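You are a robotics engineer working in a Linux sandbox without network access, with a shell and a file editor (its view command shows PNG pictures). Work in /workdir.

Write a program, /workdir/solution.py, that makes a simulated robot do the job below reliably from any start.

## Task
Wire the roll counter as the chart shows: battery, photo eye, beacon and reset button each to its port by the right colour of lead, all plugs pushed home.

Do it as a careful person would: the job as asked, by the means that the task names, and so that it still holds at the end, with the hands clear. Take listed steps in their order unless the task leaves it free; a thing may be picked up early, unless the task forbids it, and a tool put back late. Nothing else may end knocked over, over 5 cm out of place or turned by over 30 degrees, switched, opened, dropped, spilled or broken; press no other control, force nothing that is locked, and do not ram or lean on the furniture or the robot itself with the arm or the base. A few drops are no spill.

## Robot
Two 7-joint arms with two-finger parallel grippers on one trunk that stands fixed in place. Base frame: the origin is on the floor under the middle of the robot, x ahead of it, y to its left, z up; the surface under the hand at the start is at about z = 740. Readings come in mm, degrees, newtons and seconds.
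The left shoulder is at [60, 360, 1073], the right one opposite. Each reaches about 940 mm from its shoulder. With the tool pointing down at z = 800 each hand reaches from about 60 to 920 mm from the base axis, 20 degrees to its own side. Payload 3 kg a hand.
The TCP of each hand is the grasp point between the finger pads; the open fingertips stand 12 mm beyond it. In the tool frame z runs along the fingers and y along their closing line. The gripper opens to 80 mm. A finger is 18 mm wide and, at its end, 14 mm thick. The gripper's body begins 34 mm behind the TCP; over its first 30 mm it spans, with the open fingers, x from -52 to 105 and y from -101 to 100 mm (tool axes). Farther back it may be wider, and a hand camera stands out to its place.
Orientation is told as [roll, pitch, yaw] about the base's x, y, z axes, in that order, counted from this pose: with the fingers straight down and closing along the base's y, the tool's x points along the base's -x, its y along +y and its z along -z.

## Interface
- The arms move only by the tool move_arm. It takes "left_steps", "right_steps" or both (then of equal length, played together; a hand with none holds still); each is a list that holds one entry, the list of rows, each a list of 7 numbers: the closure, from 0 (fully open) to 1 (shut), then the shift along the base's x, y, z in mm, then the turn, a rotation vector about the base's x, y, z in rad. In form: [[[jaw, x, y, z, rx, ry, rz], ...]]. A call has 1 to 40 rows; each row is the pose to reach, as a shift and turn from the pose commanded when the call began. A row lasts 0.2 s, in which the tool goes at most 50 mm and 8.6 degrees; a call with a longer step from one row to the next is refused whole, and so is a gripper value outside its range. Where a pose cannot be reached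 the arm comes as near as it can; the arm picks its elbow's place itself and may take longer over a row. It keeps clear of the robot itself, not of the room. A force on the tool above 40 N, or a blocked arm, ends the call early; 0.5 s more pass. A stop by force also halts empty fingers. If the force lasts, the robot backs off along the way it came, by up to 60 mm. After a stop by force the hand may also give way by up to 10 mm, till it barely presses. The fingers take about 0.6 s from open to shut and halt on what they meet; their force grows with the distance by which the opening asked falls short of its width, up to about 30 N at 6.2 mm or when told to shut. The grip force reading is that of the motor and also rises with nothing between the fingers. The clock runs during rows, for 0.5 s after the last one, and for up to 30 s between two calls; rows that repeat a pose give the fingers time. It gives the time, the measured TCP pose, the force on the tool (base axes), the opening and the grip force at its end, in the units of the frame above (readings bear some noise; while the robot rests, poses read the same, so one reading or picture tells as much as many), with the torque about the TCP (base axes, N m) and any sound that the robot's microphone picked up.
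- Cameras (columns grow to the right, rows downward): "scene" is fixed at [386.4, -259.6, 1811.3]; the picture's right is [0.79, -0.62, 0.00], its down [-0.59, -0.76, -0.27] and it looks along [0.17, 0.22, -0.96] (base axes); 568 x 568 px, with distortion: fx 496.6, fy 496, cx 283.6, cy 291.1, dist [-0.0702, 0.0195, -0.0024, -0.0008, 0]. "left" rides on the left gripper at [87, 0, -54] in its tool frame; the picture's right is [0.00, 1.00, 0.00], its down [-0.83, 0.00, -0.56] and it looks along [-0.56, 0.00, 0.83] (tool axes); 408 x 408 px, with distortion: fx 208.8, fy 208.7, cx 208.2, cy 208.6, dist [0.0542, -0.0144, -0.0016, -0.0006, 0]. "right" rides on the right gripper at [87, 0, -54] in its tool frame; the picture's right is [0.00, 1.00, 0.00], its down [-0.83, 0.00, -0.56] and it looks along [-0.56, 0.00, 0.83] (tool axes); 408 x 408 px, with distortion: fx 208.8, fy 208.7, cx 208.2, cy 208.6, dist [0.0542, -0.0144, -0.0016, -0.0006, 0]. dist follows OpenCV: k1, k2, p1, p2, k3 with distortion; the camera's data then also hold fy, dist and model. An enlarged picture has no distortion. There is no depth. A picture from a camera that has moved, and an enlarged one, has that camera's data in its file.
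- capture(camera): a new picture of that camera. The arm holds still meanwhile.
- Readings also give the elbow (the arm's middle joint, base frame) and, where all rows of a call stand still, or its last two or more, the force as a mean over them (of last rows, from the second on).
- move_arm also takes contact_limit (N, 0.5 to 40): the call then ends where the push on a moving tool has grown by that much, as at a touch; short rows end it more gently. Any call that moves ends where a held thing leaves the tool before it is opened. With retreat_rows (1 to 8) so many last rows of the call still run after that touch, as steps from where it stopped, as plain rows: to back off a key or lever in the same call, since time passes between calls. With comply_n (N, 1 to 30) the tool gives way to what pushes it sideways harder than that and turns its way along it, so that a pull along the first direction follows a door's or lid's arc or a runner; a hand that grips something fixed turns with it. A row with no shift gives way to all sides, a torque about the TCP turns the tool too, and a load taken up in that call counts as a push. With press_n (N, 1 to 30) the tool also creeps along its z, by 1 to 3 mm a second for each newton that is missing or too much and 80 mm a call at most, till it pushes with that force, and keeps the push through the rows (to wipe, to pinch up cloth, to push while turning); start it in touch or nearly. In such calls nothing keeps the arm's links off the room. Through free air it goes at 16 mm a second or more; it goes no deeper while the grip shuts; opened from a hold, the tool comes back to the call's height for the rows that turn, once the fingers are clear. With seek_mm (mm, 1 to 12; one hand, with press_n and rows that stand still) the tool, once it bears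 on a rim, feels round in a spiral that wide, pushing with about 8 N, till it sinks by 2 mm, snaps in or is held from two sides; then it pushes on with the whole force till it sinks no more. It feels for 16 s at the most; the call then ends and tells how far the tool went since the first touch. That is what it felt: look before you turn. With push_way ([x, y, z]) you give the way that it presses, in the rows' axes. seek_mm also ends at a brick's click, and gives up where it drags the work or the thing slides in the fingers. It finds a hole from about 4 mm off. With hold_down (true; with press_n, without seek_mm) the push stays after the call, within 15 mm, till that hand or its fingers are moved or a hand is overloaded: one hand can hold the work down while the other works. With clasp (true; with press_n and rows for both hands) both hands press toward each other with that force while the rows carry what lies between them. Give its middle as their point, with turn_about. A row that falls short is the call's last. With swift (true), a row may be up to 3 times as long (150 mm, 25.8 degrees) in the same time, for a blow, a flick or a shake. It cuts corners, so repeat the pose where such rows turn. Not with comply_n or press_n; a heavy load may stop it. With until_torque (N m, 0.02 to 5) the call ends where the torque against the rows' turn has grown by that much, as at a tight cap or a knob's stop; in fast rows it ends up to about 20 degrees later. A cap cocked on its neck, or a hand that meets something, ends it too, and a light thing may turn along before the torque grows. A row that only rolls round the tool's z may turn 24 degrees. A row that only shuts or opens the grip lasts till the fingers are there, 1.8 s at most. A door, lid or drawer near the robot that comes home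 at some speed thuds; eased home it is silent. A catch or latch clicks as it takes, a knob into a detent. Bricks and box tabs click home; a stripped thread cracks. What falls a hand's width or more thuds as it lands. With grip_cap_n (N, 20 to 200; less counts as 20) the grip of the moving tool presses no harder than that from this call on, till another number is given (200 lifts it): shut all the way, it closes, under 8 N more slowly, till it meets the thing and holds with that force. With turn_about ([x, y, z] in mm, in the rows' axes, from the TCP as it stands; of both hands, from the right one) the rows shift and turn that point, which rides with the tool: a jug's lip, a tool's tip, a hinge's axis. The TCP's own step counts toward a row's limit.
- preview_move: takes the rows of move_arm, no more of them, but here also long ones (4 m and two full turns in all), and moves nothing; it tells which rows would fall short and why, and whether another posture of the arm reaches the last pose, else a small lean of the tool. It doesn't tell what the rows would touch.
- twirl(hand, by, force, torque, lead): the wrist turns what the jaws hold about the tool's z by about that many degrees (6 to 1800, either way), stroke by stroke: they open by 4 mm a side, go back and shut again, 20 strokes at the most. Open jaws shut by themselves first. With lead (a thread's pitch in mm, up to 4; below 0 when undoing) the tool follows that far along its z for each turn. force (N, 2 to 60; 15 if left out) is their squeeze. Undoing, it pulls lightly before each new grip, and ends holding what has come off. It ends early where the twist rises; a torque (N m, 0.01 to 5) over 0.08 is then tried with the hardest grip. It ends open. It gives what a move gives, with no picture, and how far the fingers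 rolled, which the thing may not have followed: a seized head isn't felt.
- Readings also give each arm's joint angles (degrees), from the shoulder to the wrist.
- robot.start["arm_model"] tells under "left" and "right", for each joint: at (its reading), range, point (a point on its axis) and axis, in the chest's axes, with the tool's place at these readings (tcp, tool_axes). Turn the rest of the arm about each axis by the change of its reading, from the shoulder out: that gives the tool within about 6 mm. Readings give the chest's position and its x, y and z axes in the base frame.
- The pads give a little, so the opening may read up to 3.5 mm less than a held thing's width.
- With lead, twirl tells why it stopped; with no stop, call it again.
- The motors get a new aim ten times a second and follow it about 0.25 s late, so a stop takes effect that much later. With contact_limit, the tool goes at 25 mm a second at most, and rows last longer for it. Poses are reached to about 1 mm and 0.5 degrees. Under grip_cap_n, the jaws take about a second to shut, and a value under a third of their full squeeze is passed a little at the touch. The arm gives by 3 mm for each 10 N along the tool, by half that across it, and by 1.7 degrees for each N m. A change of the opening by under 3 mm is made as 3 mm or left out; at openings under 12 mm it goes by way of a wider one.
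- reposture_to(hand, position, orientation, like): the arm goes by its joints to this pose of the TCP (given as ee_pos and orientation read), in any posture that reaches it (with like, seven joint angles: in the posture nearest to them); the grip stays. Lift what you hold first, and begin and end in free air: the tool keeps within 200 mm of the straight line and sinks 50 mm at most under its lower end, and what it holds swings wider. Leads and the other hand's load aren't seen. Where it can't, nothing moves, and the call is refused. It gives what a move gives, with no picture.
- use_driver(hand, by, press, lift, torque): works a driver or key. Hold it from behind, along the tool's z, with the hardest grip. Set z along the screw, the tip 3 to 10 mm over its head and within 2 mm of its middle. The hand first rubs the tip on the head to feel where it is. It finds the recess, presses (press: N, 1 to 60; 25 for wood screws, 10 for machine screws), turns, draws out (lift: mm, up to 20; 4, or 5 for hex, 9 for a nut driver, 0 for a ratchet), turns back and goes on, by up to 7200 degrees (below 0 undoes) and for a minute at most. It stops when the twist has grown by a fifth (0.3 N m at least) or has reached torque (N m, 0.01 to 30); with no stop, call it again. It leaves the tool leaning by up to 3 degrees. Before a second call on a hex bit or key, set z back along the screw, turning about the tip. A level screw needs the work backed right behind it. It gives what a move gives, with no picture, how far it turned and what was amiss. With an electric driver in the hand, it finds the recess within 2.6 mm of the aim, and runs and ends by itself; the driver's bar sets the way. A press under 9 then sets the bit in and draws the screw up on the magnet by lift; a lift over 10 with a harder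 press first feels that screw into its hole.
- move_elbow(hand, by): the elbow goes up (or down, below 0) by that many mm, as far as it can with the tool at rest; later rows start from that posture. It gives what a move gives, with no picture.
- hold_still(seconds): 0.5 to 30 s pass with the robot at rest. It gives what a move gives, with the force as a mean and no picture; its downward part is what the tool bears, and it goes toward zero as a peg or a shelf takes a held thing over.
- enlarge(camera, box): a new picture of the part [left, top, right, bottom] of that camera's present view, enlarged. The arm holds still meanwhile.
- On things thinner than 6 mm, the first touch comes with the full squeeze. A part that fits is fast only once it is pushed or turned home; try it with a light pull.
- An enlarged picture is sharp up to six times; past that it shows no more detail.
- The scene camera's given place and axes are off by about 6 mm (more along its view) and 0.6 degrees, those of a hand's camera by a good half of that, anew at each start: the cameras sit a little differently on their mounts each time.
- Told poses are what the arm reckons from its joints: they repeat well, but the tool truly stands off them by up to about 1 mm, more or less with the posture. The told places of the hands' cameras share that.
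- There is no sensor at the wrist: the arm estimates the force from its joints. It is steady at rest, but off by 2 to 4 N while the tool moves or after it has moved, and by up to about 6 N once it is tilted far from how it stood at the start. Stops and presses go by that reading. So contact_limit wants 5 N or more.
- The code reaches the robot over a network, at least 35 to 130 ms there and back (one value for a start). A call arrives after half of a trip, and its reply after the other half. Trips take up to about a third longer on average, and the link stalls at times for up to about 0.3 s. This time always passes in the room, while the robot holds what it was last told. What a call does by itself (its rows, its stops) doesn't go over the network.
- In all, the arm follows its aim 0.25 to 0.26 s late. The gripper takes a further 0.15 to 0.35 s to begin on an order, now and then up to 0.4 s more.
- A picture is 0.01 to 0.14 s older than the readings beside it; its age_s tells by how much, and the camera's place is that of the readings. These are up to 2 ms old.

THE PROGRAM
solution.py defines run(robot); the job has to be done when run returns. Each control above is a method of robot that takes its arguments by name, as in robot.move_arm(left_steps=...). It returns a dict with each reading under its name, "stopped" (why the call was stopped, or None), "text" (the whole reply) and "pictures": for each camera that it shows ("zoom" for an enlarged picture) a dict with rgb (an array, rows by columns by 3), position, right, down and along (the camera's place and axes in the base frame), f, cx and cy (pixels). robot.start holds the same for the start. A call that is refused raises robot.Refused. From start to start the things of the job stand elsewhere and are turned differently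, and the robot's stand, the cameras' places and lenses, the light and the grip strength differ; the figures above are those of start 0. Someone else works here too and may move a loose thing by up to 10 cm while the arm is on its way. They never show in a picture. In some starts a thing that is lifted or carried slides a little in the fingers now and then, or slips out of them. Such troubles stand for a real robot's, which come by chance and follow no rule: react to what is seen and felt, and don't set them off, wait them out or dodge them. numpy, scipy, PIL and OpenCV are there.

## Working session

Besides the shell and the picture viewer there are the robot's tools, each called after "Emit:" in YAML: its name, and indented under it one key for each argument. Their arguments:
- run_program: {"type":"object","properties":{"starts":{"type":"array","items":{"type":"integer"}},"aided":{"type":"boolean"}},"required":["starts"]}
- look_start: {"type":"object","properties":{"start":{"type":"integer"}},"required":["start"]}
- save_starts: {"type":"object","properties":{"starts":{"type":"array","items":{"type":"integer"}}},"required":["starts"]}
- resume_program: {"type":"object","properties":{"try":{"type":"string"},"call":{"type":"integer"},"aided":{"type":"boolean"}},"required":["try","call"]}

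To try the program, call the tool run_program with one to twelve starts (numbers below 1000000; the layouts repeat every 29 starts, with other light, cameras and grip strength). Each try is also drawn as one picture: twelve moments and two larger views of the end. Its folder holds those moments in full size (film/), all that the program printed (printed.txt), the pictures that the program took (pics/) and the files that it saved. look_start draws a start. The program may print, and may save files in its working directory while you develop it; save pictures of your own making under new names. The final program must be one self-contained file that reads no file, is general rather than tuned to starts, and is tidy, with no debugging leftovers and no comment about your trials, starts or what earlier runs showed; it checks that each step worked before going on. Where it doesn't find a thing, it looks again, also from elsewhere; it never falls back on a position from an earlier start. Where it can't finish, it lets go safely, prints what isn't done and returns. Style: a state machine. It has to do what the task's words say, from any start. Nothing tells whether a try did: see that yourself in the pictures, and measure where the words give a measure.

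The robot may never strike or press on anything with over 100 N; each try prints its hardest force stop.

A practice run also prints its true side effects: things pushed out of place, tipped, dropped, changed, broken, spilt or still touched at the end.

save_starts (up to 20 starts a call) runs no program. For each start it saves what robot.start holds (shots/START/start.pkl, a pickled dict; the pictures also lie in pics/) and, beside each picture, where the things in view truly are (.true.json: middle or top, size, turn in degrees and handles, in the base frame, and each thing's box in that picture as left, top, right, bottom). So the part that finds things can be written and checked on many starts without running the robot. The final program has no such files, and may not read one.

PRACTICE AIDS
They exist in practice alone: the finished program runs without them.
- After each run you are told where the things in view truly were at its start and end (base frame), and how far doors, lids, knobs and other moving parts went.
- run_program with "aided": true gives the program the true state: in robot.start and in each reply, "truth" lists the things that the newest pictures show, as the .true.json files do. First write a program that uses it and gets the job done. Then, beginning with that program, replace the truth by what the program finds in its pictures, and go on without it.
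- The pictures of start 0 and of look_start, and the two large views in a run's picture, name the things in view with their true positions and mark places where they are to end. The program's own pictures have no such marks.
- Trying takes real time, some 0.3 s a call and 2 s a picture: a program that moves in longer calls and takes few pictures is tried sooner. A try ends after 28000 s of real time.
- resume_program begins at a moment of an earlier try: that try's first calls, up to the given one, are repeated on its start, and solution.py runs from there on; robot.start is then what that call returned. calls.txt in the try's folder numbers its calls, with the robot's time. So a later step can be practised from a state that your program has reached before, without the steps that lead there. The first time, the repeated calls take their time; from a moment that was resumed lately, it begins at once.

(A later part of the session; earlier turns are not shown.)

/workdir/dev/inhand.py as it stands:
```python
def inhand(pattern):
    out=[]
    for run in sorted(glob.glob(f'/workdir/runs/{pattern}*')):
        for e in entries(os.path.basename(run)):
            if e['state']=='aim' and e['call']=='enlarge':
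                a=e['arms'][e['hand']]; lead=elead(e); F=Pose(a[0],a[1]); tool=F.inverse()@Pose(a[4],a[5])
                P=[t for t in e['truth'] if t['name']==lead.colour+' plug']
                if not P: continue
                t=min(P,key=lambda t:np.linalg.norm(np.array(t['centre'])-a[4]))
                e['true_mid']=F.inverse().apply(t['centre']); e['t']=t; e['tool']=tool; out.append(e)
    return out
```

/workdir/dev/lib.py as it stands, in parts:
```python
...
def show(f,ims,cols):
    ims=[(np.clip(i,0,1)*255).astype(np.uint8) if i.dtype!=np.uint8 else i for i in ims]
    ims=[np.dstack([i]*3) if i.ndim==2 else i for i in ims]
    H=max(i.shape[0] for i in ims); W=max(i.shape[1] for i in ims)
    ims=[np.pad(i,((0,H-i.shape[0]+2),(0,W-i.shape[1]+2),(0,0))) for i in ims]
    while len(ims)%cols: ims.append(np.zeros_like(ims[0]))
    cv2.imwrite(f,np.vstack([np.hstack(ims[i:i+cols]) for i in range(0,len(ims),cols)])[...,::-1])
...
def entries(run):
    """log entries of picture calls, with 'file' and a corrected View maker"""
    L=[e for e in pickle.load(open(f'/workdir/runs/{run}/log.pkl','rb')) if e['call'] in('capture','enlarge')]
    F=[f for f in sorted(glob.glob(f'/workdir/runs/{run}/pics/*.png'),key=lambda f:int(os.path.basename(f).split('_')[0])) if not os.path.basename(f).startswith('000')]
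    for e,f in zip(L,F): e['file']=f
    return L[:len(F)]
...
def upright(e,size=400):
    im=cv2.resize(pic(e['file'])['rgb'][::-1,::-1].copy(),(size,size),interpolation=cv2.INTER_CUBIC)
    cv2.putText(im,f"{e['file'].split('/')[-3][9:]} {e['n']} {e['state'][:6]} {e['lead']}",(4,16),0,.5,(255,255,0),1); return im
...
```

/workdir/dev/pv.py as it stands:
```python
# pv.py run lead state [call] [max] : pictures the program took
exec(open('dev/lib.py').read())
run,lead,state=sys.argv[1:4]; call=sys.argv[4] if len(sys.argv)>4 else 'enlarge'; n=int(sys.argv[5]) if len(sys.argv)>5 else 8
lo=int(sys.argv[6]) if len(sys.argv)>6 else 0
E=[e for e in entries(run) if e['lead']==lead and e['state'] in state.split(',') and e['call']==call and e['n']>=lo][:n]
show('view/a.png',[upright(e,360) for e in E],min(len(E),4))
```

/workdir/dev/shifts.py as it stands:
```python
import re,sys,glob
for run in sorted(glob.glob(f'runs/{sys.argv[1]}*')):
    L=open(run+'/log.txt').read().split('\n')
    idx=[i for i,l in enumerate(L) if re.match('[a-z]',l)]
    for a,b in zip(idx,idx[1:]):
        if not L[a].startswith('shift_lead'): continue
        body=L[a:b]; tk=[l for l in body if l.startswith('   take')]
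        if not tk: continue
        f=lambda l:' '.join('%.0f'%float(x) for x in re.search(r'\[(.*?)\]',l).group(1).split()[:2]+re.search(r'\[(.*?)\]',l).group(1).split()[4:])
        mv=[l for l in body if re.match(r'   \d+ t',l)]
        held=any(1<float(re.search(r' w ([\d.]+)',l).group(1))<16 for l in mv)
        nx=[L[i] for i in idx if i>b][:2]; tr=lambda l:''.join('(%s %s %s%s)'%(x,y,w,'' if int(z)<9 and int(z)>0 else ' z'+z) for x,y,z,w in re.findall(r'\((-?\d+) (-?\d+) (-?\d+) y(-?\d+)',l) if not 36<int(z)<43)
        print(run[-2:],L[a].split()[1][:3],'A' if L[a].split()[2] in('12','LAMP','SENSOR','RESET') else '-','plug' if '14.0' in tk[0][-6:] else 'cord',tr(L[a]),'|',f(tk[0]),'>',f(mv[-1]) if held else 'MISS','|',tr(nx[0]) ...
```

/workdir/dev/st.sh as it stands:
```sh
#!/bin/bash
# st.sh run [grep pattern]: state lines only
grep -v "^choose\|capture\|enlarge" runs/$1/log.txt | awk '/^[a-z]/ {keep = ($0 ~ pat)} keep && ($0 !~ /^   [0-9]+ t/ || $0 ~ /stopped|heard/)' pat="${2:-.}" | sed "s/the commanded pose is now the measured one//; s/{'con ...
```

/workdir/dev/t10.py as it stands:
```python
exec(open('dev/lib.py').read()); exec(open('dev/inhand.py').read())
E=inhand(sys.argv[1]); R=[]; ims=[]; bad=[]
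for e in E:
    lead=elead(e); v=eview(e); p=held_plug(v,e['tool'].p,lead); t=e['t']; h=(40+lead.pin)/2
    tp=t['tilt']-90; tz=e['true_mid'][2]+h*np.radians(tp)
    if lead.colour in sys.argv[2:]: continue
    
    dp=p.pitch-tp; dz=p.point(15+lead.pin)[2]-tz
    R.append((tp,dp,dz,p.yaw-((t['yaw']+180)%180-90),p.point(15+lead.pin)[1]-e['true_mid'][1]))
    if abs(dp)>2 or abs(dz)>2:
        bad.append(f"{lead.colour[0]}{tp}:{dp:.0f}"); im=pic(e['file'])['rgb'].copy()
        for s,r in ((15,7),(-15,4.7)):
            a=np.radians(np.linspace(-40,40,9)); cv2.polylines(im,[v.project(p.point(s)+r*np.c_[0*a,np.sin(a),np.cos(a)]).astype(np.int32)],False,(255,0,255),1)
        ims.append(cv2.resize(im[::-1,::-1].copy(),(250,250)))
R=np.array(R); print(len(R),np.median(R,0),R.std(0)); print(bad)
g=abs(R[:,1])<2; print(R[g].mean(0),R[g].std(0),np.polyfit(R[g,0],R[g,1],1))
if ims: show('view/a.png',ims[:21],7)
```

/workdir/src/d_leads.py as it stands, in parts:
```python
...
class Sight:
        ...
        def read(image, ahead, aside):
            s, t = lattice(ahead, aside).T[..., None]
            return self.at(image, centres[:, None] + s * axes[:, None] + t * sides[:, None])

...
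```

Emit:
run_program:
  starts: [58,61,64,69,70,75,78,79,80,81,85,106]
  aided: true

```text
start 58: the program ran to its end; ended at 454 s after 315 calls; force stops 0; side effects: none; picture: runs/013_start58/film.png
truly, at the start (base frame, mm): blue lead middle [622.0, -419.0, 743.0]; blue plug middle [739.0, -404.0, 747.0], turned -94.0 degrees; blue plug middle [736.0, -448.0, 747.0], turned -94.0 degrees; red lead middle [738.0, 289.0, 744.0]; red plug middle [848.0, 299.0, 747.0], turned -85.0 degrees; red plug middle [852.0, 255.0, 747.0], turned -85.0 degrees; green lead middle [719.0, -290.0, 743.0]; green plug middle [845.0, -308.0, 747.0], turned -112.0 degrees; green plug middle [828.0, -349.0, 747.0], turned -112.0 degrees; yellow lead middle [775.0, 331.0, 743.0]; yellow plug middle [876.0, 392.0, 747.0], turned -69.0 degrees; yellow plug middle [891.0, 351.0, 747.0], turned -69.0 degrees
truly, at the end (base frame, mm): blue lead middle [614.0, -37.0, 765.0]; blue plug middle [697.0, -143.0, 780.0], turned -90.0 degrees; blue plug middle [697.0, 67.0, 780.0], turned -90.0 degrees; red lead middle [615.0, 123.0, 760.0]; red plug middle [695.0, 22.0, 779.0], turned -90.0 degrees; red plug middle [695.0, 225.0, 780.0], turned -89.0 degrees; green lead middle [606.0, -124.0, 771.0]; green plug middle [705.0, -225.0, 780.0], turned -90.0 degrees; green plug middle [705.0, -22.0, 780.0], turned -90.0 degrees; yellow lead middle [613.0, 40.0, 764.0]; yellow plug middle [697.0, -67.0, 780.0], turned -91.0 degrees; yellow plug middle [697.0, 143.0, 780.0], turned -90.0 degrees
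sDspci sDspci sDspci sDspci spci spci sDsHsDsHspci spci vvvvvvvv 8 t 453.5

start 61: the program ran to its end; ended at 355 s after 254 calls; force stops 0; side effects: none; picture: runs/013_start61/film.png
truly, at the start (base frame, mm): blue lead middle [813.0, -393.0, 744.0]; blue plug middle [905.0, -325.0, 747.0], turned -57.0 degrees; blue plug middle [929.0, -362.0, 747.0], turned -57.0 degrees; red lead middle [571.0, 350.0, 743.0]; red plug middle [686.0, 340.0, 747.0], turned -106.0 degrees; red plug middle [674.0, 298.0, 747.0], turned -106.0 degrees; green lead middle [698.0, -361.0, 743.0]; green plug middle [821.0, -336.0, 747.0], turned -89.0 degrees; green plug middle [822.0, -380.0, 747.0], turned -89.0 degrees; yellow lead middle [629.0, 443.0, 743.0]; yellow plug middle [746.0, 455.0, 747.0], turned -95.0 degrees; yellow plug middle [742.0, 411.0, 747.0], turned -95.0 degrees
truly, at the end (base frame, mm): blue lead middle [614.0, -38.0, 767.0]; blue plug middle [697.0, -143.0, 780.0], turned -90.0 degrees; blue plug middle [697.0, 67.0, 780.0], turned -90.0 degrees; red lead middle [614.0, 120.0, 765.0]; red plug middle [695.0, 23.0, 780.0], turned -90.0 degrees; red plug middle [695.0, 225.0, 780.0], turned -89.0 degrees; green lead middle [613.0, -123.0, 765.0]; green plug middle [705.0, -225.0, 780.0], turned -90.0 degrees; green plug middle [705.0, -23.0, 780.0], turned -90.0 degrees; yellow lead middle [601.0, 47.0, 767.0]; yellow plug middle [697.0, -67.0, 780.0], turned -91.0 degrees; yellow plug middle [697.0, 143.0, 780.0], turned -90.0 degrees
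spci sDspci spci sDspci spci sDspci spci spci vvvvvvvv 8 t 354.7

start 64: the program ran to its end; ended at 591 s after 411 calls; force stops 0; side effects: none; picture: runs/013_start64/film.png
truly, at the start (base frame, mm): blue lead middle [781.0, -413.0, 743.0]; blue plug middle [890.0, -367.0, 747.0], turned -78.0 degrees; blue plug middle [899.0, -410.0, 747.0], turned -78.0 degrees; red lead middle [831.0, 286.0, 744.0]; red plug middle [917.0, 342.0, 747.0], turned -69.0 degrees; red plug middle [933.0, 301.0, 747.0], turned -69.0 degrees; green lead middle [690.0, -302.0, 743.0]; green plug middle [814.0, -282.0, 747.0], turned -91.0 degrees; green plug middle [814.0, -326.0, 747.0], turned -91.0 degrees; yellow lead middle [737.0, 439.0, 743.0]; yellow plug middle [823.0, 521.0, 747.0], turned -57.0 degrees; yellow plug middle [847.0, 484.0, 747.0], turned -57.0 degrees
truly, at the end (base frame, mm): blue lead middle [614.0, 13.0, 771.0]; blue plug middle [697.0, -93.0, 780.0], turned -91.0 degrees; blue plug middle [697.0, 117.0, 780.0], turned -90.0 degrees; red lead middle [615.0, 162.0, 772.0]; red plug middle [695.0, 73.0, 780.0], turned -90.0 degrees; red plug middle [695.0, 275.0, 780.0], turned -90.0 degrees; green lead middle [613.0, -72.0, 765.0]; green plug middle [705.0, -175.0, 780.0], turned -90.0 degrees; green plug middle [705.0, 27.0, 780.0], turned -90.0 degrees; yellow lead middle [602.0, 92.0, 776.0]; yellow plug middle [697.0, -17.0, 780.0], turned -91.0 degrees; yellow plug middle [697.0, 193.0, 780.0], turned -89.0 degrees
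sDsDspci spci sDsDHsDspci sDspci spci sDsDsHUci sDsDsHUci spsDspci spci spci vvvvvvvv 8 t 591.3

start 69: the program ran to its end; ended at 350 s after 253 calls; force stops 0; side effects: none; picture: runs/013_start69/film.png
truly, at the start (base frame, mm): blue lead middle [818.0, -389.0, 743.0]; blue plug middle [927.0, -343.0, 747.0], turned -78.0 degrees; blue plug middle [936.0, -386.0, 747.0], turned -78.0 degrees; red lead middle [666.0, 376.0, 743.0]; red plug middle [779.0, 399.0, 747.0], turned -90.0 degrees; red plug middle [780.0, 355.0, 747.0], turned -90.0 degrees; green lead middle [756.0, -309.0, 743.0]; green plug middle [864.0, -244.0, 747.0], turned -69.0 degrees; green plug middle [879.0, -285.0, 747.0], turned -69.0 degrees; yellow lead middle [732.0, 533.0, 743.0]; yellow plug middle [840.0, 485.0, 747.0], turned -124.0 degrees; yellow plug middle [815.0, 449.0, 747.0], turned -124.0 degrees
truly, at the end (base frame, mm): blue lead middle [659.0, 12.0, 770.0]; blue plug middle [747.0, -93.0, 780.0], turned -90.0 degrees; blue plug middle [747.0, 117.0, 780.0], turned -90.0 degrees; red lead middle [664.0, 169.0, 765.0]; red plug middle [745.0, 73.0, 780.0], turned -90.0 degrees; red plug middle [745.0, 275.0, 780.0], turned -89.0 degrees; green lead middle [657.0, -75.0, 770.0]; green plug middle [755.0, -175.0, 780.0], turned -90.0 degrees; green plug middle [755.0, 28.0, 780.0], turned -90.0 degrees; yellow lead middle [650.0, 97.0, 768.0]; yellow plug middle [747.0, -17.0, 780.0], turned -91.0 degrees; yellow plug middle [747.0, 193.0, 780.0], turned -90.0 degrees
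sDspci spci spci spci sDspci spci sDspci spci vvvvvvvv 8 t 349.7

start 70: the program ran to its end; ended at 315 s after 232 calls; force stops 0; side effects: none; picture: runs/013_start70/film.png
truly, at the start (base frame, mm): blue lead middle [744.0, -487.0, 743.0]; blue plug middle [848.0, -432.0, 747.0], turned -73.0 degrees; blue plug middle [861.0, -474.0, 747.0], turned -73.0 degrees; red lead middle [545.0, 250.0, 743.0]; red plug middle [655.0, 286.0, 747.0], turned -82.0 degrees; red plug middle [661.0, 243.0, 747.0], turned -82.0 degrees; green lead middle [720.0, -327.0, 743.0]; green plug middle [843.0, -311.0, 747.0], turned -119.0 degrees; green plug middle [822.0, -350.0, 747.0], turned -119.0 degrees; yellow lead middle [804.0, 368.0, 743.0]; yellow plug middle [919.0, 340.0, 747.0], turned -114.0 degrees; yellow plug middle [901.0, 300.0, 747.0], turned -114.0 degrees
truly, at the end (base frame, mm): blue lead middle [612.0, -87.0, 767.0]; blue plug middle [697.0, -193.0, 780.0], turned -90.0 degrees; blue plug middle [697.0, 18.0, 780.0], turned -90.0 degrees; red lead middle [614.0, 73.0, 761.0]; red plug middle [695.0, -27.0, 780.0], turned -90.0 degrees; red plug middle [695.0, 175.0, 780.0], turned -90.0 degrees; green lead middle [619.0, -178.0, 766.0]; green plug middle [705.0, -275.0, 780.0], turned -90.0 degrees; green plug middle [705.0, -72.0, 780.0], turned -90.0 degrees; yellow lead middle [612.0, -11.0, 765.0]; yellow plug middle [697.0, -117.0, 780.0], turned -90.0 degrees; yellow plug middle [697.0, 93.0, 780.0], turned -89.0 degrees
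spci spci spci spci spci spci sDspci spci vvvvvvvv 8 t 314.5

start 75: the program ran to its end; ended at 384 s after 264 calls; force stops 0; side effects: none; picture: runs/013_start75/film.png
truly, at the start (base frame, mm): blue lead middle [798.0, -304.0, 743.0]; blue plug middle [907.0, -260.0, 747.0], turned -79.0 degrees; blue plug middle [916.0, -303.0, 747.0], turned -79.0 degrees; red lead middle [744.0, 446.0, 743.0]; red plug middle [855.0, 479.0, 747.0], turned -84.0 degrees; red plug middle [859.0, 435.0, 747.0], turned -84.0 degrees; green lead middle [601.0, -237.0, 743.0]; green plug middle [722.0, -202.0, 747.0], turned -84.0 degrees; green plug middle [727.0, -245.0, 747.0], turned -84.0 degrees; yellow lead middle [579.0, 551.0, 743.0]; yellow plug middle [697.0, 562.0, 747.0], turned -95.0 degrees; yellow plug middle [693.0, 519.0, 747.0], turned -95.0 degrees
truly, at the end (base frame, mm): blue lead middle [610.0, 62.0, 769.0]; blue plug middle [697.0, -43.0, 780.0], turned -90.0 degrees; blue plug middle [697.0, 168.0, 780.0], turned -90.0 degrees; red lead middle [614.0, 223.0, 761.0]; red plug middle [695.0, 123.0, 780.0], turned -90.0 degrees; red plug middle [695.0, 325.0, 780.0], turned -90.0 degrees; green lead middle [613.0, -21.0, 765.0]; green plug middle [705.0, -125.0, 780.0], turned -90.0 degrees; green plug middle [705.0, 78.0, 780.0], turned -90.0 degrees; yellow lead middle [611.0, 139.0, 766.0]; yellow plug middle [697.0, 33.0, 780.0], turned -90.0 degrees; yellow plug middle [697.0, 243.0, 780.0], turned -89.0 degrees
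spci sDspci spci sDspci spci sDspci sDspci spci vvvvvvvv 8 t 384.1

start 78: the program ran to its end; ended at 333 s after 242 calls; force stops 0; side effects: none; picture: runs/013_start78/film.png
truly, at the start (base frame, mm): blue lead middle [830.0, -425.0, 743.0]; blue plug middle [913.0, -341.0, 747.0], turned -56.0 degrees; blue plug middle [938.0, -378.0, 747.0], turned -56.0 degrees; red lead middle [552.0, 326.0, 743.0]; red plug middle [665.0, 301.0, 747.0], turned -113.0 degrees; red plug middle [648.0, 261.0, 747.0], turned -113.0 degrees; green lead middle [695.0, -381.0, 743.0]; green plug middle [813.0, -335.0, 747.0], turned -79.0 degrees; green plug middle [821.0, -379.0, 747.0], turned -79.0 degrees; yellow lead middle [710.0, 406.0, 743.0]; yellow plug middle [827.0, 423.0, 747.0], turned -92.0 degrees; yellow plug middle [825.0, 379.0, 747.0], turned -92.0 degrees
truly, at the end (base frame, mm): blue lead middle [614.0, -37.0, 765.0]; blue plug middle [697.0, -143.0, 780.0], turned -90.0 degrees; blue plug middle [697.0, 67.0, 780.0], turned -90.0 degrees; red lead middle [614.0, 123.0, 761.0]; red plug middle [695.0, 23.0, 780.0], turned -90.0 degrees; red plug middle [695.0, 225.0, 780.0], turned -90.0 degrees; green lead middle [606.0, -126.0, 770.0]; green plug middle [705.0, -225.0, 780.0], turned -90.0 degrees; green plug middle [705.0, -23.0, 780.0], turned -90.0 degrees; yellow lead middle [613.0, 39.0, 765.0]; yellow plug middle [697.0, -67.0, 780.0], turned -91.0 degrees; yellow plug middle [697.0, 143.0, 780.0], turned -90.0 degrees
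spci sDspci spci spci spci spci sDspci spci vvvvvvvv 8 t 332.8

start 79: the program ran to its end; ended at 415 s after 294 calls; force stops 0; side effects: none; picture: runs/013_start79/film.png
truly, at the start (base frame, mm): blue lead middle [796.0, -353.0, 743.0]; blue plug middle [900.0, -305.0, 747.0], turned -113.0 degrees; blue plug middle [883.0, -346.0, 747.0], turned -113.0 degrees; red lead middle [796.0, 331.0, 743.0]; red plug middle [911.0, 326.0, 747.0], turned -103.0 degrees; red plug middle [902.0, 284.0, 747.0], turned -103.0 degrees; green lead middle [616.0, -353.0, 743.0]; green plug middle [737.0, -315.0, 747.0], turned -83.0 degrees; green plug middle [742.0, -359.0, 747.0], turned -83.0 degrees; yellow lead middle [627.0, 368.0, 743.0]; yellow plug middle [714.0, 449.0, 747.0], turned -58.0 degrees; yellow plug middle [737.0, 411.0, 747.0], turned -58.0 degrees
truly, at the end (base frame, mm): blue lead middle [617.0, -34.0, 772.0]; blue plug middle [697.0, -143.0, 780.0], turned -90.0 degrees; blue plug middle [697.0, 68.0, 780.0], turned -90.0 degrees; red lead middle [614.0, 119.0, 766.0]; red plug middle [695.0, 23.0, 780.0], turned -90.0 degrees; red plug middle [695.0, 225.0, 780.0], turned -89.0 degrees; green lead middle [610.0, -122.0, 767.0]; green plug middle [705.0, -225.0, 780.0], turned -90.0 degrees; green plug middle [705.0, -22.0, 780.0], turned -90.0 degrees; yellow lead middle [601.0, 47.0, 768.0]; yellow plug middle [697.0, -67.0, 780.0], turned -90.0 degrees; yellow plug middle [697.0, 143.0, 780.0], turned -90.0 degrees
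spci sDsDspci spci sDspci vPvsDspci sDspci spci spci vvvvvvvv 8 t 415.0

start 80: the program ran to its end; ended at 332 s after 241 calls; force stops 0; side effects: none; picture: runs/013_start80/film.png
truly, at the start (base frame, mm): blue lead middle [534.0, -443.0, 742.0]; blue plug middle [650.0, -421.0, 747.0], turned -90.0 degrees; blue plug middle [650.0, -465.0, 747.0], turned -90.0 degrees; red lead middle [546.0, 300.0, 743.0]; red plug middle [660.0, 281.0, 747.0], turned -110.0 degrees; red plug middle [644.0, 240.0, 747.0], turned -110.0 degrees; green lead middle [773.0, -428.0, 743.0]; green plug middle [856.0, -333.0, 747.0], turned -51.0 degrees; green plug middle [883.0, -368.0, 747.0], turned -51.0 degrees; yellow lead middle [685.0, 323.0, 743.0]; yellow plug middle [803.0, 330.0, 747.0], turned -97.0 degrees; yellow plug middle [798.0, 287.0, 747.0], turned -97.0 degrees
truly, at the end (base frame, mm): blue lead middle [610.0, -37.0, 769.0]; blue plug middle [697.0, -143.0, 780.0], turned -90.0 degrees; blue plug middle [697.0, 68.0, 780.0], turned -90.0 degrees; red lead middle [614.0, 123.0, 761.0]; red plug middle [695.0, 23.0, 780.0], turned -90.0 degrees; red plug middle [695.0, 225.0, 780.0], turned -90.0 degrees; green lead middle [612.0, -122.0, 765.0]; green plug middle [705.0, -225.0, 780.0], turned -90.0 degrees; green plug middle [705.0, -22.0, 780.0], turned -90.0 degrees; yellow lead middle [611.0, 40.0, 767.0]; yellow plug middle [697.0, -67.0, 780.0], turned -90.0 degrees; yellow plug middle [697.0, 143.0, 780.0], turned -90.0 degrees
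spci spci sDspci sDspci spci spci spci spci vvvvvvvv 8 t 332.2

start 81: the program ran to its end; ended at 344 s after 252 calls; force stops 0; side effects: none; picture: runs/013_start81/film.png
truly, at the start (base frame, mm): blue lead middle [799.0, -233.0, 743.0]; blue plug middle [918.0, -211.0, 747.0], turned -101.0 degrees; blue plug middle [910.0, -254.0, 747.0], turned -101.0 degrees; red lead middle [605.0, 388.0, 743.0]; red plug middle [717.0, 419.0, 747.0], turned -85.0 degrees; red plug middle [720.0, 375.0, 747.0], turned -85.0 degrees; green lead middle [541.0, -263.0, 743.0]; green plug middle [666.0, -246.0, 747.0], turned -92.0 degrees; green plug middle [664.0, -289.0, 747.0], turned -92.0 degrees; yellow lead middle [724.0, 457.0, 743.0]; yellow plug middle [841.0, 465.0, 747.0], turned -95.0 degrees; yellow plug middle [837.0, 421.0, 747.0], turned -95.0 degrees
truly, at the end (base frame, mm): blue lead middle [613.0, 15.0, 765.0]; blue plug middle [697.0, -93.0, 780.0], turned -90.0 degrees; blue plug middle [697.0, 117.0, 780.0], turned -90.0 degrees; red lead middle [614.0, 173.0, 761.0]; red plug middle [695.0, 73.0, 780.0], turned -90.0 degrees; red plug middle [695.0, 275.0, 780.0], turned -90.0 degrees; green lead middle [610.0, -73.0, 768.0]; green plug middle [705.0, -175.0, 780.0], turned -90.0 degrees; green plug middle [705.0, 28.0, 780.0], turned -90.0 degrees; yellow lead middle [613.0, 88.0, 765.0]; yellow plug middle [697.0, -17.0, 780.0], turned -90.0 degrees; yellow plug middle [697.0, 193.0, 780.0], turned -90.0 degrees
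spci sDspci spci spci sDspci sDspci spci spci vvvvvvvv 8 t 343.6

start 85: the program ran to its end; ended at 347 s after 254 calls; force stops 0; side effects: none; picture: runs/013_start85/film.png
truly, at the start (base frame, mm): blue lead middle [744.0, -500.0, 743.0]; blue plug middle [861.0, -501.0, 747.0], turned -100.0 degrees; blue plug middle [855.0, -543.0, 747.0], turned -102.0 degrees; red lead middle [563.0, 275.0, 743.0]; red plug middle [667.0, 231.0, 747.0], turned -121.0 degrees; red plug middle [648.0, 194.0, 747.0], turned -125.0 degrees; green lead middle [713.0, -401.0, 743.0]; green plug middle [848.0, -414.0, 747.0], turned -100.0 degrees; green plug middle [819.0, -445.0, 747.0], turned -100.0 degrees; yellow lead middle [606.0, 343.0, 743.0]; yellow plug middle [725.0, 332.0, 747.0], turned -103.0 degrees; yellow plug middle [712.0, 299.0, 747.0], turned -105.0 degrees
truly, at the end (base frame, mm): blue lead middle [611.0, -138.0, 769.0]; blue plug middle [697.0, -243.0, 780.0], turned -90.0 degrees; blue plug middle [697.0, -33.0, 780.0], turned -90.0 degrees; red lead middle [613.0, 22.0, 761.0]; red plug middle [695.0, -77.0, 780.0], turned -90.0 degrees; red plug middle [695.0, 125.0, 780.0], turned -89.0 degrees; green lead middle [614.0, -221.0, 764.0]; green plug middle [705.0, -325.0, 780.0], turned -90.0 degrees; green plug middle [705.0, -122.0, 780.0], turned -90.0 degrees; yellow lead middle [611.0, -60.0, 767.0]; yellow plug middle [697.0, -167.0, 780.0], turned -91.0 degrees; yellow plug middle [697.0, 43.0, 780.0], turned -90.0 degrees
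spci sDspci sDspci sDspci spci spci spci spci vvvvvvvv 8 t 346.7

start 106: the program ran to its end; ended at 450 s after 308 calls; force stops 0; side effects: none; picture: runs/013_start106/film.png
truly, at the start (base frame, mm): blue lead middle [764.0, -319.0, 743.0]; blue plug middle [866.0, -258.0, 747.0], turned -70.0 degrees; blue plug middle [880.0, -300.0, 747.0], turned -70.0 degrees; red lead middle [777.0, 318.0, 743.0]; red plug middle [893.0, 314.0, 747.0], turned -103.0 degrees; red plug middle [883.0, 271.0, 747.0], turned -103.0 degrees; green lead middle [684.0, -393.0, 744.0]; green plug middle [782.0, -314.0, 747.0], turned -56.0 degrees; green plug middle [799.0, -347.0, 747.0], turned -59.0 degrees; yellow lead middle [709.0, 454.0, 743.0]; yellow plug middle [825.0, 474.0, 747.0], turned -91.0 degrees; yellow plug middle [824.0, 430.0, 747.0], turned -91.0 degrees
truly, at the end (base frame, mm): blue lead middle [609.0, -38.0, 770.0]; blue plug middle [697.0, -143.0, 780.0], turned -90.0 degrees; blue plug middle [697.0, 68.0, 780.0], turned -89.0 degrees; red lead middle [614.0, 123.0, 761.0]; red plug middle [695.0, 23.0, 780.0], turned -90.0 degrees; red plug middle [695.0, 225.0, 780.0], turned -90.0 degrees; green lead middle [609.0, -121.0, 771.0]; green plug middle [705.0, -22.0, 780.0], turned 90.0 degrees; green plug middle [705.0, -225.0, 780.0], turned 90.0 degrees; yellow lead middle [611.0, 39.0, 767.0]; yellow plug middle [697.0, -67.0, 780.0], turned -91.0 degrees; yellow plug middle [697.0, 143.0, 780.0], turned -90.0 degrees
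spci sDspci spci spci sDspci spci sDsHspci spciiBsDspci vvvvvvvv 8 t 449.9
```

```bash
cd /workdir && cp -r src dev/src_013; python3 dev/shifts.py 013 | grep "^58 gre\|^64\|^79 red\|^06 gre" | cut -c1-170; dev/st.sh 013_start58 "lay_out" 170 | head; dev/st.sh 013_start106 "green RESET" 190 | head -24; dev/st.sh 013_start79 "yellow SENSOR|check_plug red|press" 170 | sed -n 1,16p
```

```text
06 gre - cord (60 -347 -127)(75 -375 -153 z9) | 5 -411 -30 > 30 -436 -30 | (101 -443 -168)(95 -474 160) lay_o
06 gre A cord (-53 -304 142) | -123 -254 -22 > -123 -354 -22 | (-51 -398 139) pick
58 gre - cord (125 -305 -22)(108 -346 -22) | -56 -304 -14 > -190 -405 12 | (-42 -307 14)(-35 -336 12) lay_o
58 gre - cord (0 -483 -33)(4 -459 -26) | -73 -434 -22 > -48 -409 -22 | (22 -461 -40)(25 -441 -27) lay_o
64 red - cord (208 292 21)(224 251 21) | 133 293 -8 > 108 369 -8 | (177 394 42)(240 263 -2) shift
64 red - cord (177 394 42)(240 263 -2) | 61 336 -69 > -128 579 -112 | (-12 541 -9 z9)(25 443 -31) pick
64 yel - plug (-43 573 79)(-26 581 86) | -28 579 88 > MISS | (-43 573 78)(-26 581 86) shift
64 yel - cord (15 455 -5)(25 427 16) | -19 415 15 > -19 390 15 | (15 454 -2)(26 403 13) pick
64 yel A plug (-46 342 41) | -48 341 67 > -48 391 67 | (-47 394 63) pick
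64 blu A plug (-74 -374 -55 z11) | -74 -375 -53 > -74 -350 -33 | (-72 -350 -51) shift
64 blu A cord (-72 -350 -51) | -110 -304 -53 > -110 -329 -32 | (-62 -362 -44) lay_o
64 blu A plug (-40 -378 -50 z11) | -39 -379 -49 > -65 -354 -29 | (-67 -354 -47) shift
64 blu A cord (-67 -354 -47) | -106 -312 -46 > -106 -337 -27 | (-66 -367 -50) lay_o
64 blu A cord (-25 -387 -46 z10) | -101 -313 -32 > -188 -230 -31 | (-106 -299 -42) pick
79 red A cord (-19 459 43) | -81 406 -1 > -106 431 -1 | (-38 451 44) shift
79 red A plug (-38 451 44) | -37 453 89 > -37 478 69 | (-34 475 60) pick
lay_out_afresh green reset button t298.0  (-42 -307 6 y14 t90) (-35 -336 6 y12 t90)
 seen [-43.5 -307.5] y14 [-35. -336.4] y12 320
 take [-194. -407.2 13.3 0. 0. ] open 23 thick 5.0
lay_out_afresh green reset button t334.7  (22 -461 6 y-40 t90) (25 -441 6 y-27 t88)
 seen [21.3 -461.7] y-41 [24.3 -442.2] y-27 305
 take [-149.7 -374. 13.3 0. 56.1] open 23 thick 5.0
survey green RESET t308.2  (-51 -438 7 y139 t90) (6 -226 40 y-180 t90)
pick green RESET t310.8  (-51 -438 7 y139 t90) (6 -226 40 y-180 t90)
 seen [-67.5 -424.4] y-41 282
 take [-73.7 -417.7 16.6 25. -41.1] open 32 thick 14.0
carry green RESET t319.6  (-51 -438 7 y138 t90) (6 -226 40 y-180 t90)
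aim green RESET t324.4  (-38 -34 34 y179 t90) (6 -226 40 y-180 t90)
 held pitch -1.5 centre [9. -1. -9.]
insert green RESET t325.3  (-38 -34 35 y179 t90) (6 -226 40 y-180 t90)
aim green RESET t335.3  (-32 -23 39 y-180 t91) (6 -226 40 y-180 t90)
 held pitch -8.4 centre [9. 0.6 -9. ]
insert green RESET t336.2  (-39 -34 34 y-180 t89) (6 -226 40 y-180 t90)
aim green RESET t356.6  (-36 -29 46 y-177 t113) (6 -226 40 y-180 t90)
 held pitch 13.2 centre [9. 1.3 -6.1]
put_down green RESET t357.7  (-39 -32 41 y-178 t104) (6 -226 40 y-180 t90)
survey green RESET t364.9  (-53 -304 7 y142 t90) (6 -226 40 y-180 t90)
shift_lead green RESET t367.2  (-53 -304 7 y142 t90) (6 -226 40 y-180 t90)
 seen [-69.2 -291.4] y-38 273
 take [-123.4 -253.7 15.2 15. -22. ] open 23 thick 5.0
survey green RESET t381.6  (-51 -398 7 y139 t90) (6 -226 40 y-180 t90)
pick green RESET t383.8  (-51 -398 7 y139 t90) (6 -226 40 y-180 t90)
 seen [-66.9 -384.6] y-42 277
 take [-73.9 -377.8 16.6 25. -40.7] open 32 thick 14.0
carry green RESET t392.8  (-51 -398 7 y139 t90) (6 -226 40 y-180 t90)
aim green RESET t397.2  (-38 -33 37 y-180 t94) (6 -226 40 y-180 t90)
survey yellow SENSOR t146.8  (-46 344 7 y41 t90) (-15 142 40 y0 t91)
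shift_lead yellow SENSOR t149.3  (-46 344 7 y41 t90) (-15 142 40 y0 t91)
 seen [-45.6 344.7] y41 291
 take [-45.6 344.7 17.8 0. 66.6] open 42 thick 14.0
survey yellow SENSOR t164.0  (-45 392 7 y60 t90) (-15 142 40 y0 t91)
pick yellow SENSOR t167.2  (-45 392 7 y60 t90) (-15 142 40 y0 t91)
 seen [-45.1 391.8] y60 293
 take [-49.7 382.8 16.6 25. 54.4] open 32 thick 14.0
carry yellow SENSOR t175.9  (-44 390 7 y54 t90) (-15 142 40 y0 t91)
aim yellow SENSOR t181.9  (-42 -57 35 y0 t90) (-15 142 40 y0 t91)
 held pitch -0.9 centre [9. -0.4 -9.2]
insert yellow SENSOR t182.9  (-44 -58 35 y0 t90) (-15 142 40 y0 t91)
check_plug yellow SENSOR t193.1  (-19 -67 40 y-2 t91) (-15 142 40 y0 t91)
 gap yellow SENSOR 2.5
press_again yellow SENSOR t197.1  (-19 -67 40 y-2 t91) (-15 142 40 y0 t91)
 take [-26.5 -67.5 49.6 25. 0. ] open 26 thick 14.0
```

```bash
cd /workdir && python3 dev/pv.py 013_start58 green survey enlarge 5; python3 - <<'EOF'
exec(open('/workdir/dev/lib.py').read())
ims=[]
for run,lead,lo,n in (('013_start58','green',0,5),('013_start64','yellow',0,5),('013_start64','blue',0,10)):
    E=[e for e in entries(run) if e['lead']==lead and e['state']=='survey' and e['call']=='enlarge' and e['n']>=lo][:n]
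    ims+=[upright(e,300) for e in E]
show('/workdir/view/a.png',ims,5)
EOF
```

```text
(no output)
```

View /workdir/view/a.png

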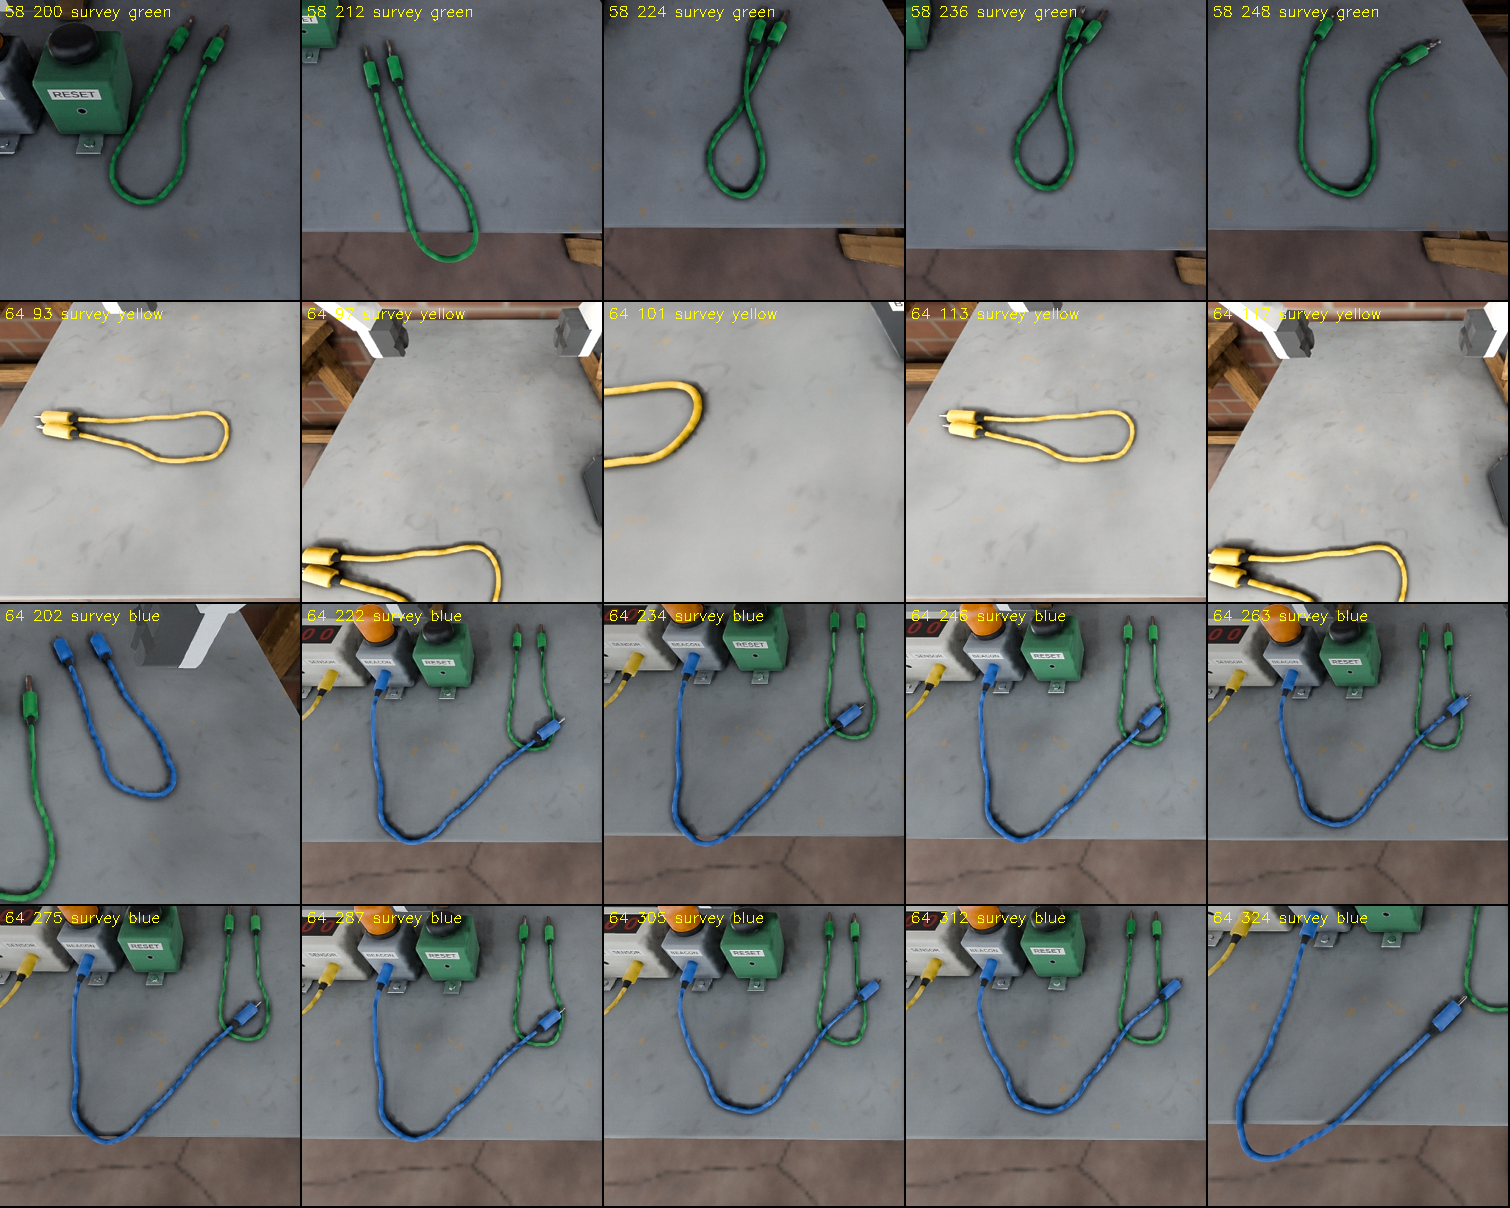

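```bash
cd /workdir && f() { grep -v "enlarge\|capture\|^choose" | sed "s/the commanded pose is now the measured one//; s/stopped in row//; s/([a-z]* hand)//; s/  */ /g; s/'press_n'/P/; s/it sank and bears again, or is held from two sides/sank/; s/tool went since the first touch//" | cut -c1-190; }; grep -A9 "^aim yellow SENSOR" runs/013_start79/log.txt | f; grep -A6 "^press_again" runs/013_start79/log.txt | f;  grep -A9 "^aim green RESET" runs/013_start106/log.txt | f | head -18; python3 dev/t10.py 013; echo; grep -h "press_n" runs/013*/log.txt | grep -c "snap"; grep -h "press_n': 30" runs/013*/log.txt | f | head
```

```text
aim yellow SENSOR t181.9 truth (-42 -57 35 y0 t90) (-15 142 40 y0 t91)
 134 t182.9 l 2r [-53.1 -57.2 43.9 24.7 -0.1] F [0.0, -0.4, 0.5] w 12.4 g 42.1 
 held pitch -0.9 centre [ 9. -0.4 -9.2]
insert yellow SENSOR t182.9 truth (-44 -58 35 y0 t90) (-15 142 40 y0 t91)
 136 t184.2 l 3r [-43.9 -67. 48.5 25.7 -0.2] F [-1.4, 0.8, -0.1] w 12.4 g 41.7 
 137 t187.3 l 13r [-27.7 -68.2 47.4 24.8 0.1] F [-24.4, 11.0, 0.9] w 12.4 g 42.2 {P: 24} 
 138 t189.5 l 8r [-23.3 -68.1 47.6 24.7 -0. ] F [-28.3, 10.2, 1.7] w 12.4 g 41.7 {P: 30} 
 139 t191.3 l 2r [-22.2 -68.4 46.5 24.4 -0. ] F [0.5, -0.4, -0.2] w 24.5 g 0.1 
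 140 t192.1 l 1r [-23.8 -67. 61. 25.6 -0.2] F [-0.1, -0.3, 1.4] w 24.5 g 0.0 
press_again yellow SENSOR t197.1 truth (-19 -67 40 y-2 t91) (-15 142 40 y0 t91)
 take [-26.5 -67.5 49.6 25. 0. ] open 26 thick 14.0
 145 t201.4 l 16r [-26.4 -66.8 69.1 24.9 -0. ] F [0.7, -0.6, 0.0] w 26.4 g 0.0 
 146 t202.8 l 1r [-27. -67.4 49.8 25.1 -0.3] F [-0.3, -0.2, 0.4] w 26.4 g 0.0 {'contact_limit': 8} 
 147 t204.2 l 2r [-27. -67.7 50. 25.1 -0.4] F [0.0, -1.5, 0.6] w 12.4 g 42.2 
 148 t206.2 l 7r [-19.5 -68. 48.7 24.1 -0.2] F [-26.9, 8.8, 3.1] w 12.4 g 41.9 {P: 30} heard: snap
 149 t208.4 l 2r [-19.4 -67.9 48.9 24. -0.2] F [0.4, 0.5, 0.3] w 24.5 g 0.0 
aim green RESET t324.4 truth (-38 -34 34 y179 t90) (6 -226 40 y-180 t90)
 228 t325.3 r 2r [-67.6 -32.9 44.3 24.9 0.2] F [0.1, 0.9, -0.1] w 12.8 g 28.4 
 held pitch -1.5 centre [ 9. -1. -9.]
insert green RESET t325.3 truth (-38 -34 35 y179 t90) (6 -226 40 y-180 t90)
 230 t326.6 r 3r [-60.6 -21.7 48.9 26.3 0.1] F [-0.8, -1.0, 0.9] w 12.8 g 28.1 
 231 t330.9 r 19r [-36.5 -21.7 48.2 25.6 0.2] F [-23.0, -5.1, 5.8] w 12.8 g 27.8 {P: 24} 
 232 t333.7 r 11r [-29.4 -21.6 48.6 25.7 0.2] F [-18.8, -4.1, 3.1] w 12.9 g 27.5 {P: 30} 
 233 t335.3 r 5r [-62.4 -22.1 48.8 26.2 0.2] F [0.1, 0.0, 0.2] w 12.9 g 27.7 
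aim green RESET t335.3 truth (-32 -23 39 y-180 t91) (6 -226 40 y-180 t90)
 234 t336.2 r 2r [-68.6 -32.7 43.8 25. -0.2] F [-0.1, 1.6, 1.2] w 12.9 g 27.7 
 held pitch -8.4 centre [ 9. 0.6 -9. ]
insert green RESET t336.2 truth (-39 -34 34 y-180 t89) (6 -226 40 y-180 t90)
 236 t338.0 r 6r [-60.5 -22.1 47.9 33.6 -0.3] F [-1.2, -0.7, 0.3] w 12.9 g 27.9 
 237 t355.4 r 7r [-51.6 -27.3 47.1 33.7 -0.2] F [-8.6, 1.5, 2.5] w 12.9 g 28.5 {P: 24, 'seek_mm': 5} the right : [4.0, -5.1, -0.6]
 238 t356.6 r 3r [-65.9 -29. 47. 33.3 0.1] F [1.2, 0.0, 0.3] w 12.9 g 28.0 
aim green RESET t356.6 truth (-36 -29 46 y-177 t113) (6 -226 40 y-180 t90)
 239 t357.7 r 3r [-67.6 -31.8 44.1 25.2 -0.1] F [-0.3, 0.0, 0.9] w 12.9 g 27.8 
 held pitch 13.2 centre [ 9. 1.3 -6.1]
101 [ 0.   -0.19  0.01  0.    0.3 ] [2.32 0.96 0.82 0.6  0.71]
['g-1:-7', 'y0:-2', 'b-4:-2']
[ 0.77 -0.21 -0.   -0.21  0.38] [2.3  0.59 0.63 0.61 0.69] [-0.   -0.21]

98
 114 t149.9 l 7r [-25.3 -68.2 48.6 24.9 -0.2] F [-29.1, 8.2, 7.1] w 12.7 g 28.5 {P: 30} 
 168 t229.6 r 9r [-26.6 68.3 48.9 23.5 0. ] F [-30.1, -6.5, 5.3] w 12.7 g 27.4 {P: 30} heard: snap
 232 t333.7 r 11r [-29.4 -21.6 48.6 25.7 0.2] F [-18.8, -4.1, 3.1] w 12.9 g 27.5 {P: 30} 
 273 t406.3 r 10r [-23.7 -21.7 48.2 20.6 0.1] F [-28.9, -4.5, 5.1] w 12.9 g 28.1 {P: 30} heard: snap
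 87 t119.5 l 7r [-24. 22. 47.7 25.2 -0.2] F [-28.7, 6.5, 3.5] w 12.7 g 25.1 {P: 30} 
 151 t211.3 l 7r [-20.5 -68.1 49. 22.2 -0.4] F [-27.4, 6.2, 2.3] w 12.7 g 24.5 {P: 30} 
 193 t270.6 r 7r [-25.2 68.2 47.4 22.4 -0.2] F [-30.0, -9.9, 6.5] w 12.7 g 25.0 {P: 30} 
 126 t171.8 l 7r [-24.1 -68.2 50. 19.1 -0.1] F [-32.6, 5.2, 3.6] w 12.6 g 31.3 {P: 30} 
 200 t284.5 r 7r [ -25.5 -224.5 48.9 24. 0.3] F [-28.1, -1.5, 5.8] w 12.9 g 32.0 {P: 30} 
 193 t265.4 l 7r [-25.7 -67.9 48.8 24. -0.1] F [-30.0, 9.8, 6.3] w 12.5 g 35.3 {P: 30} 
```

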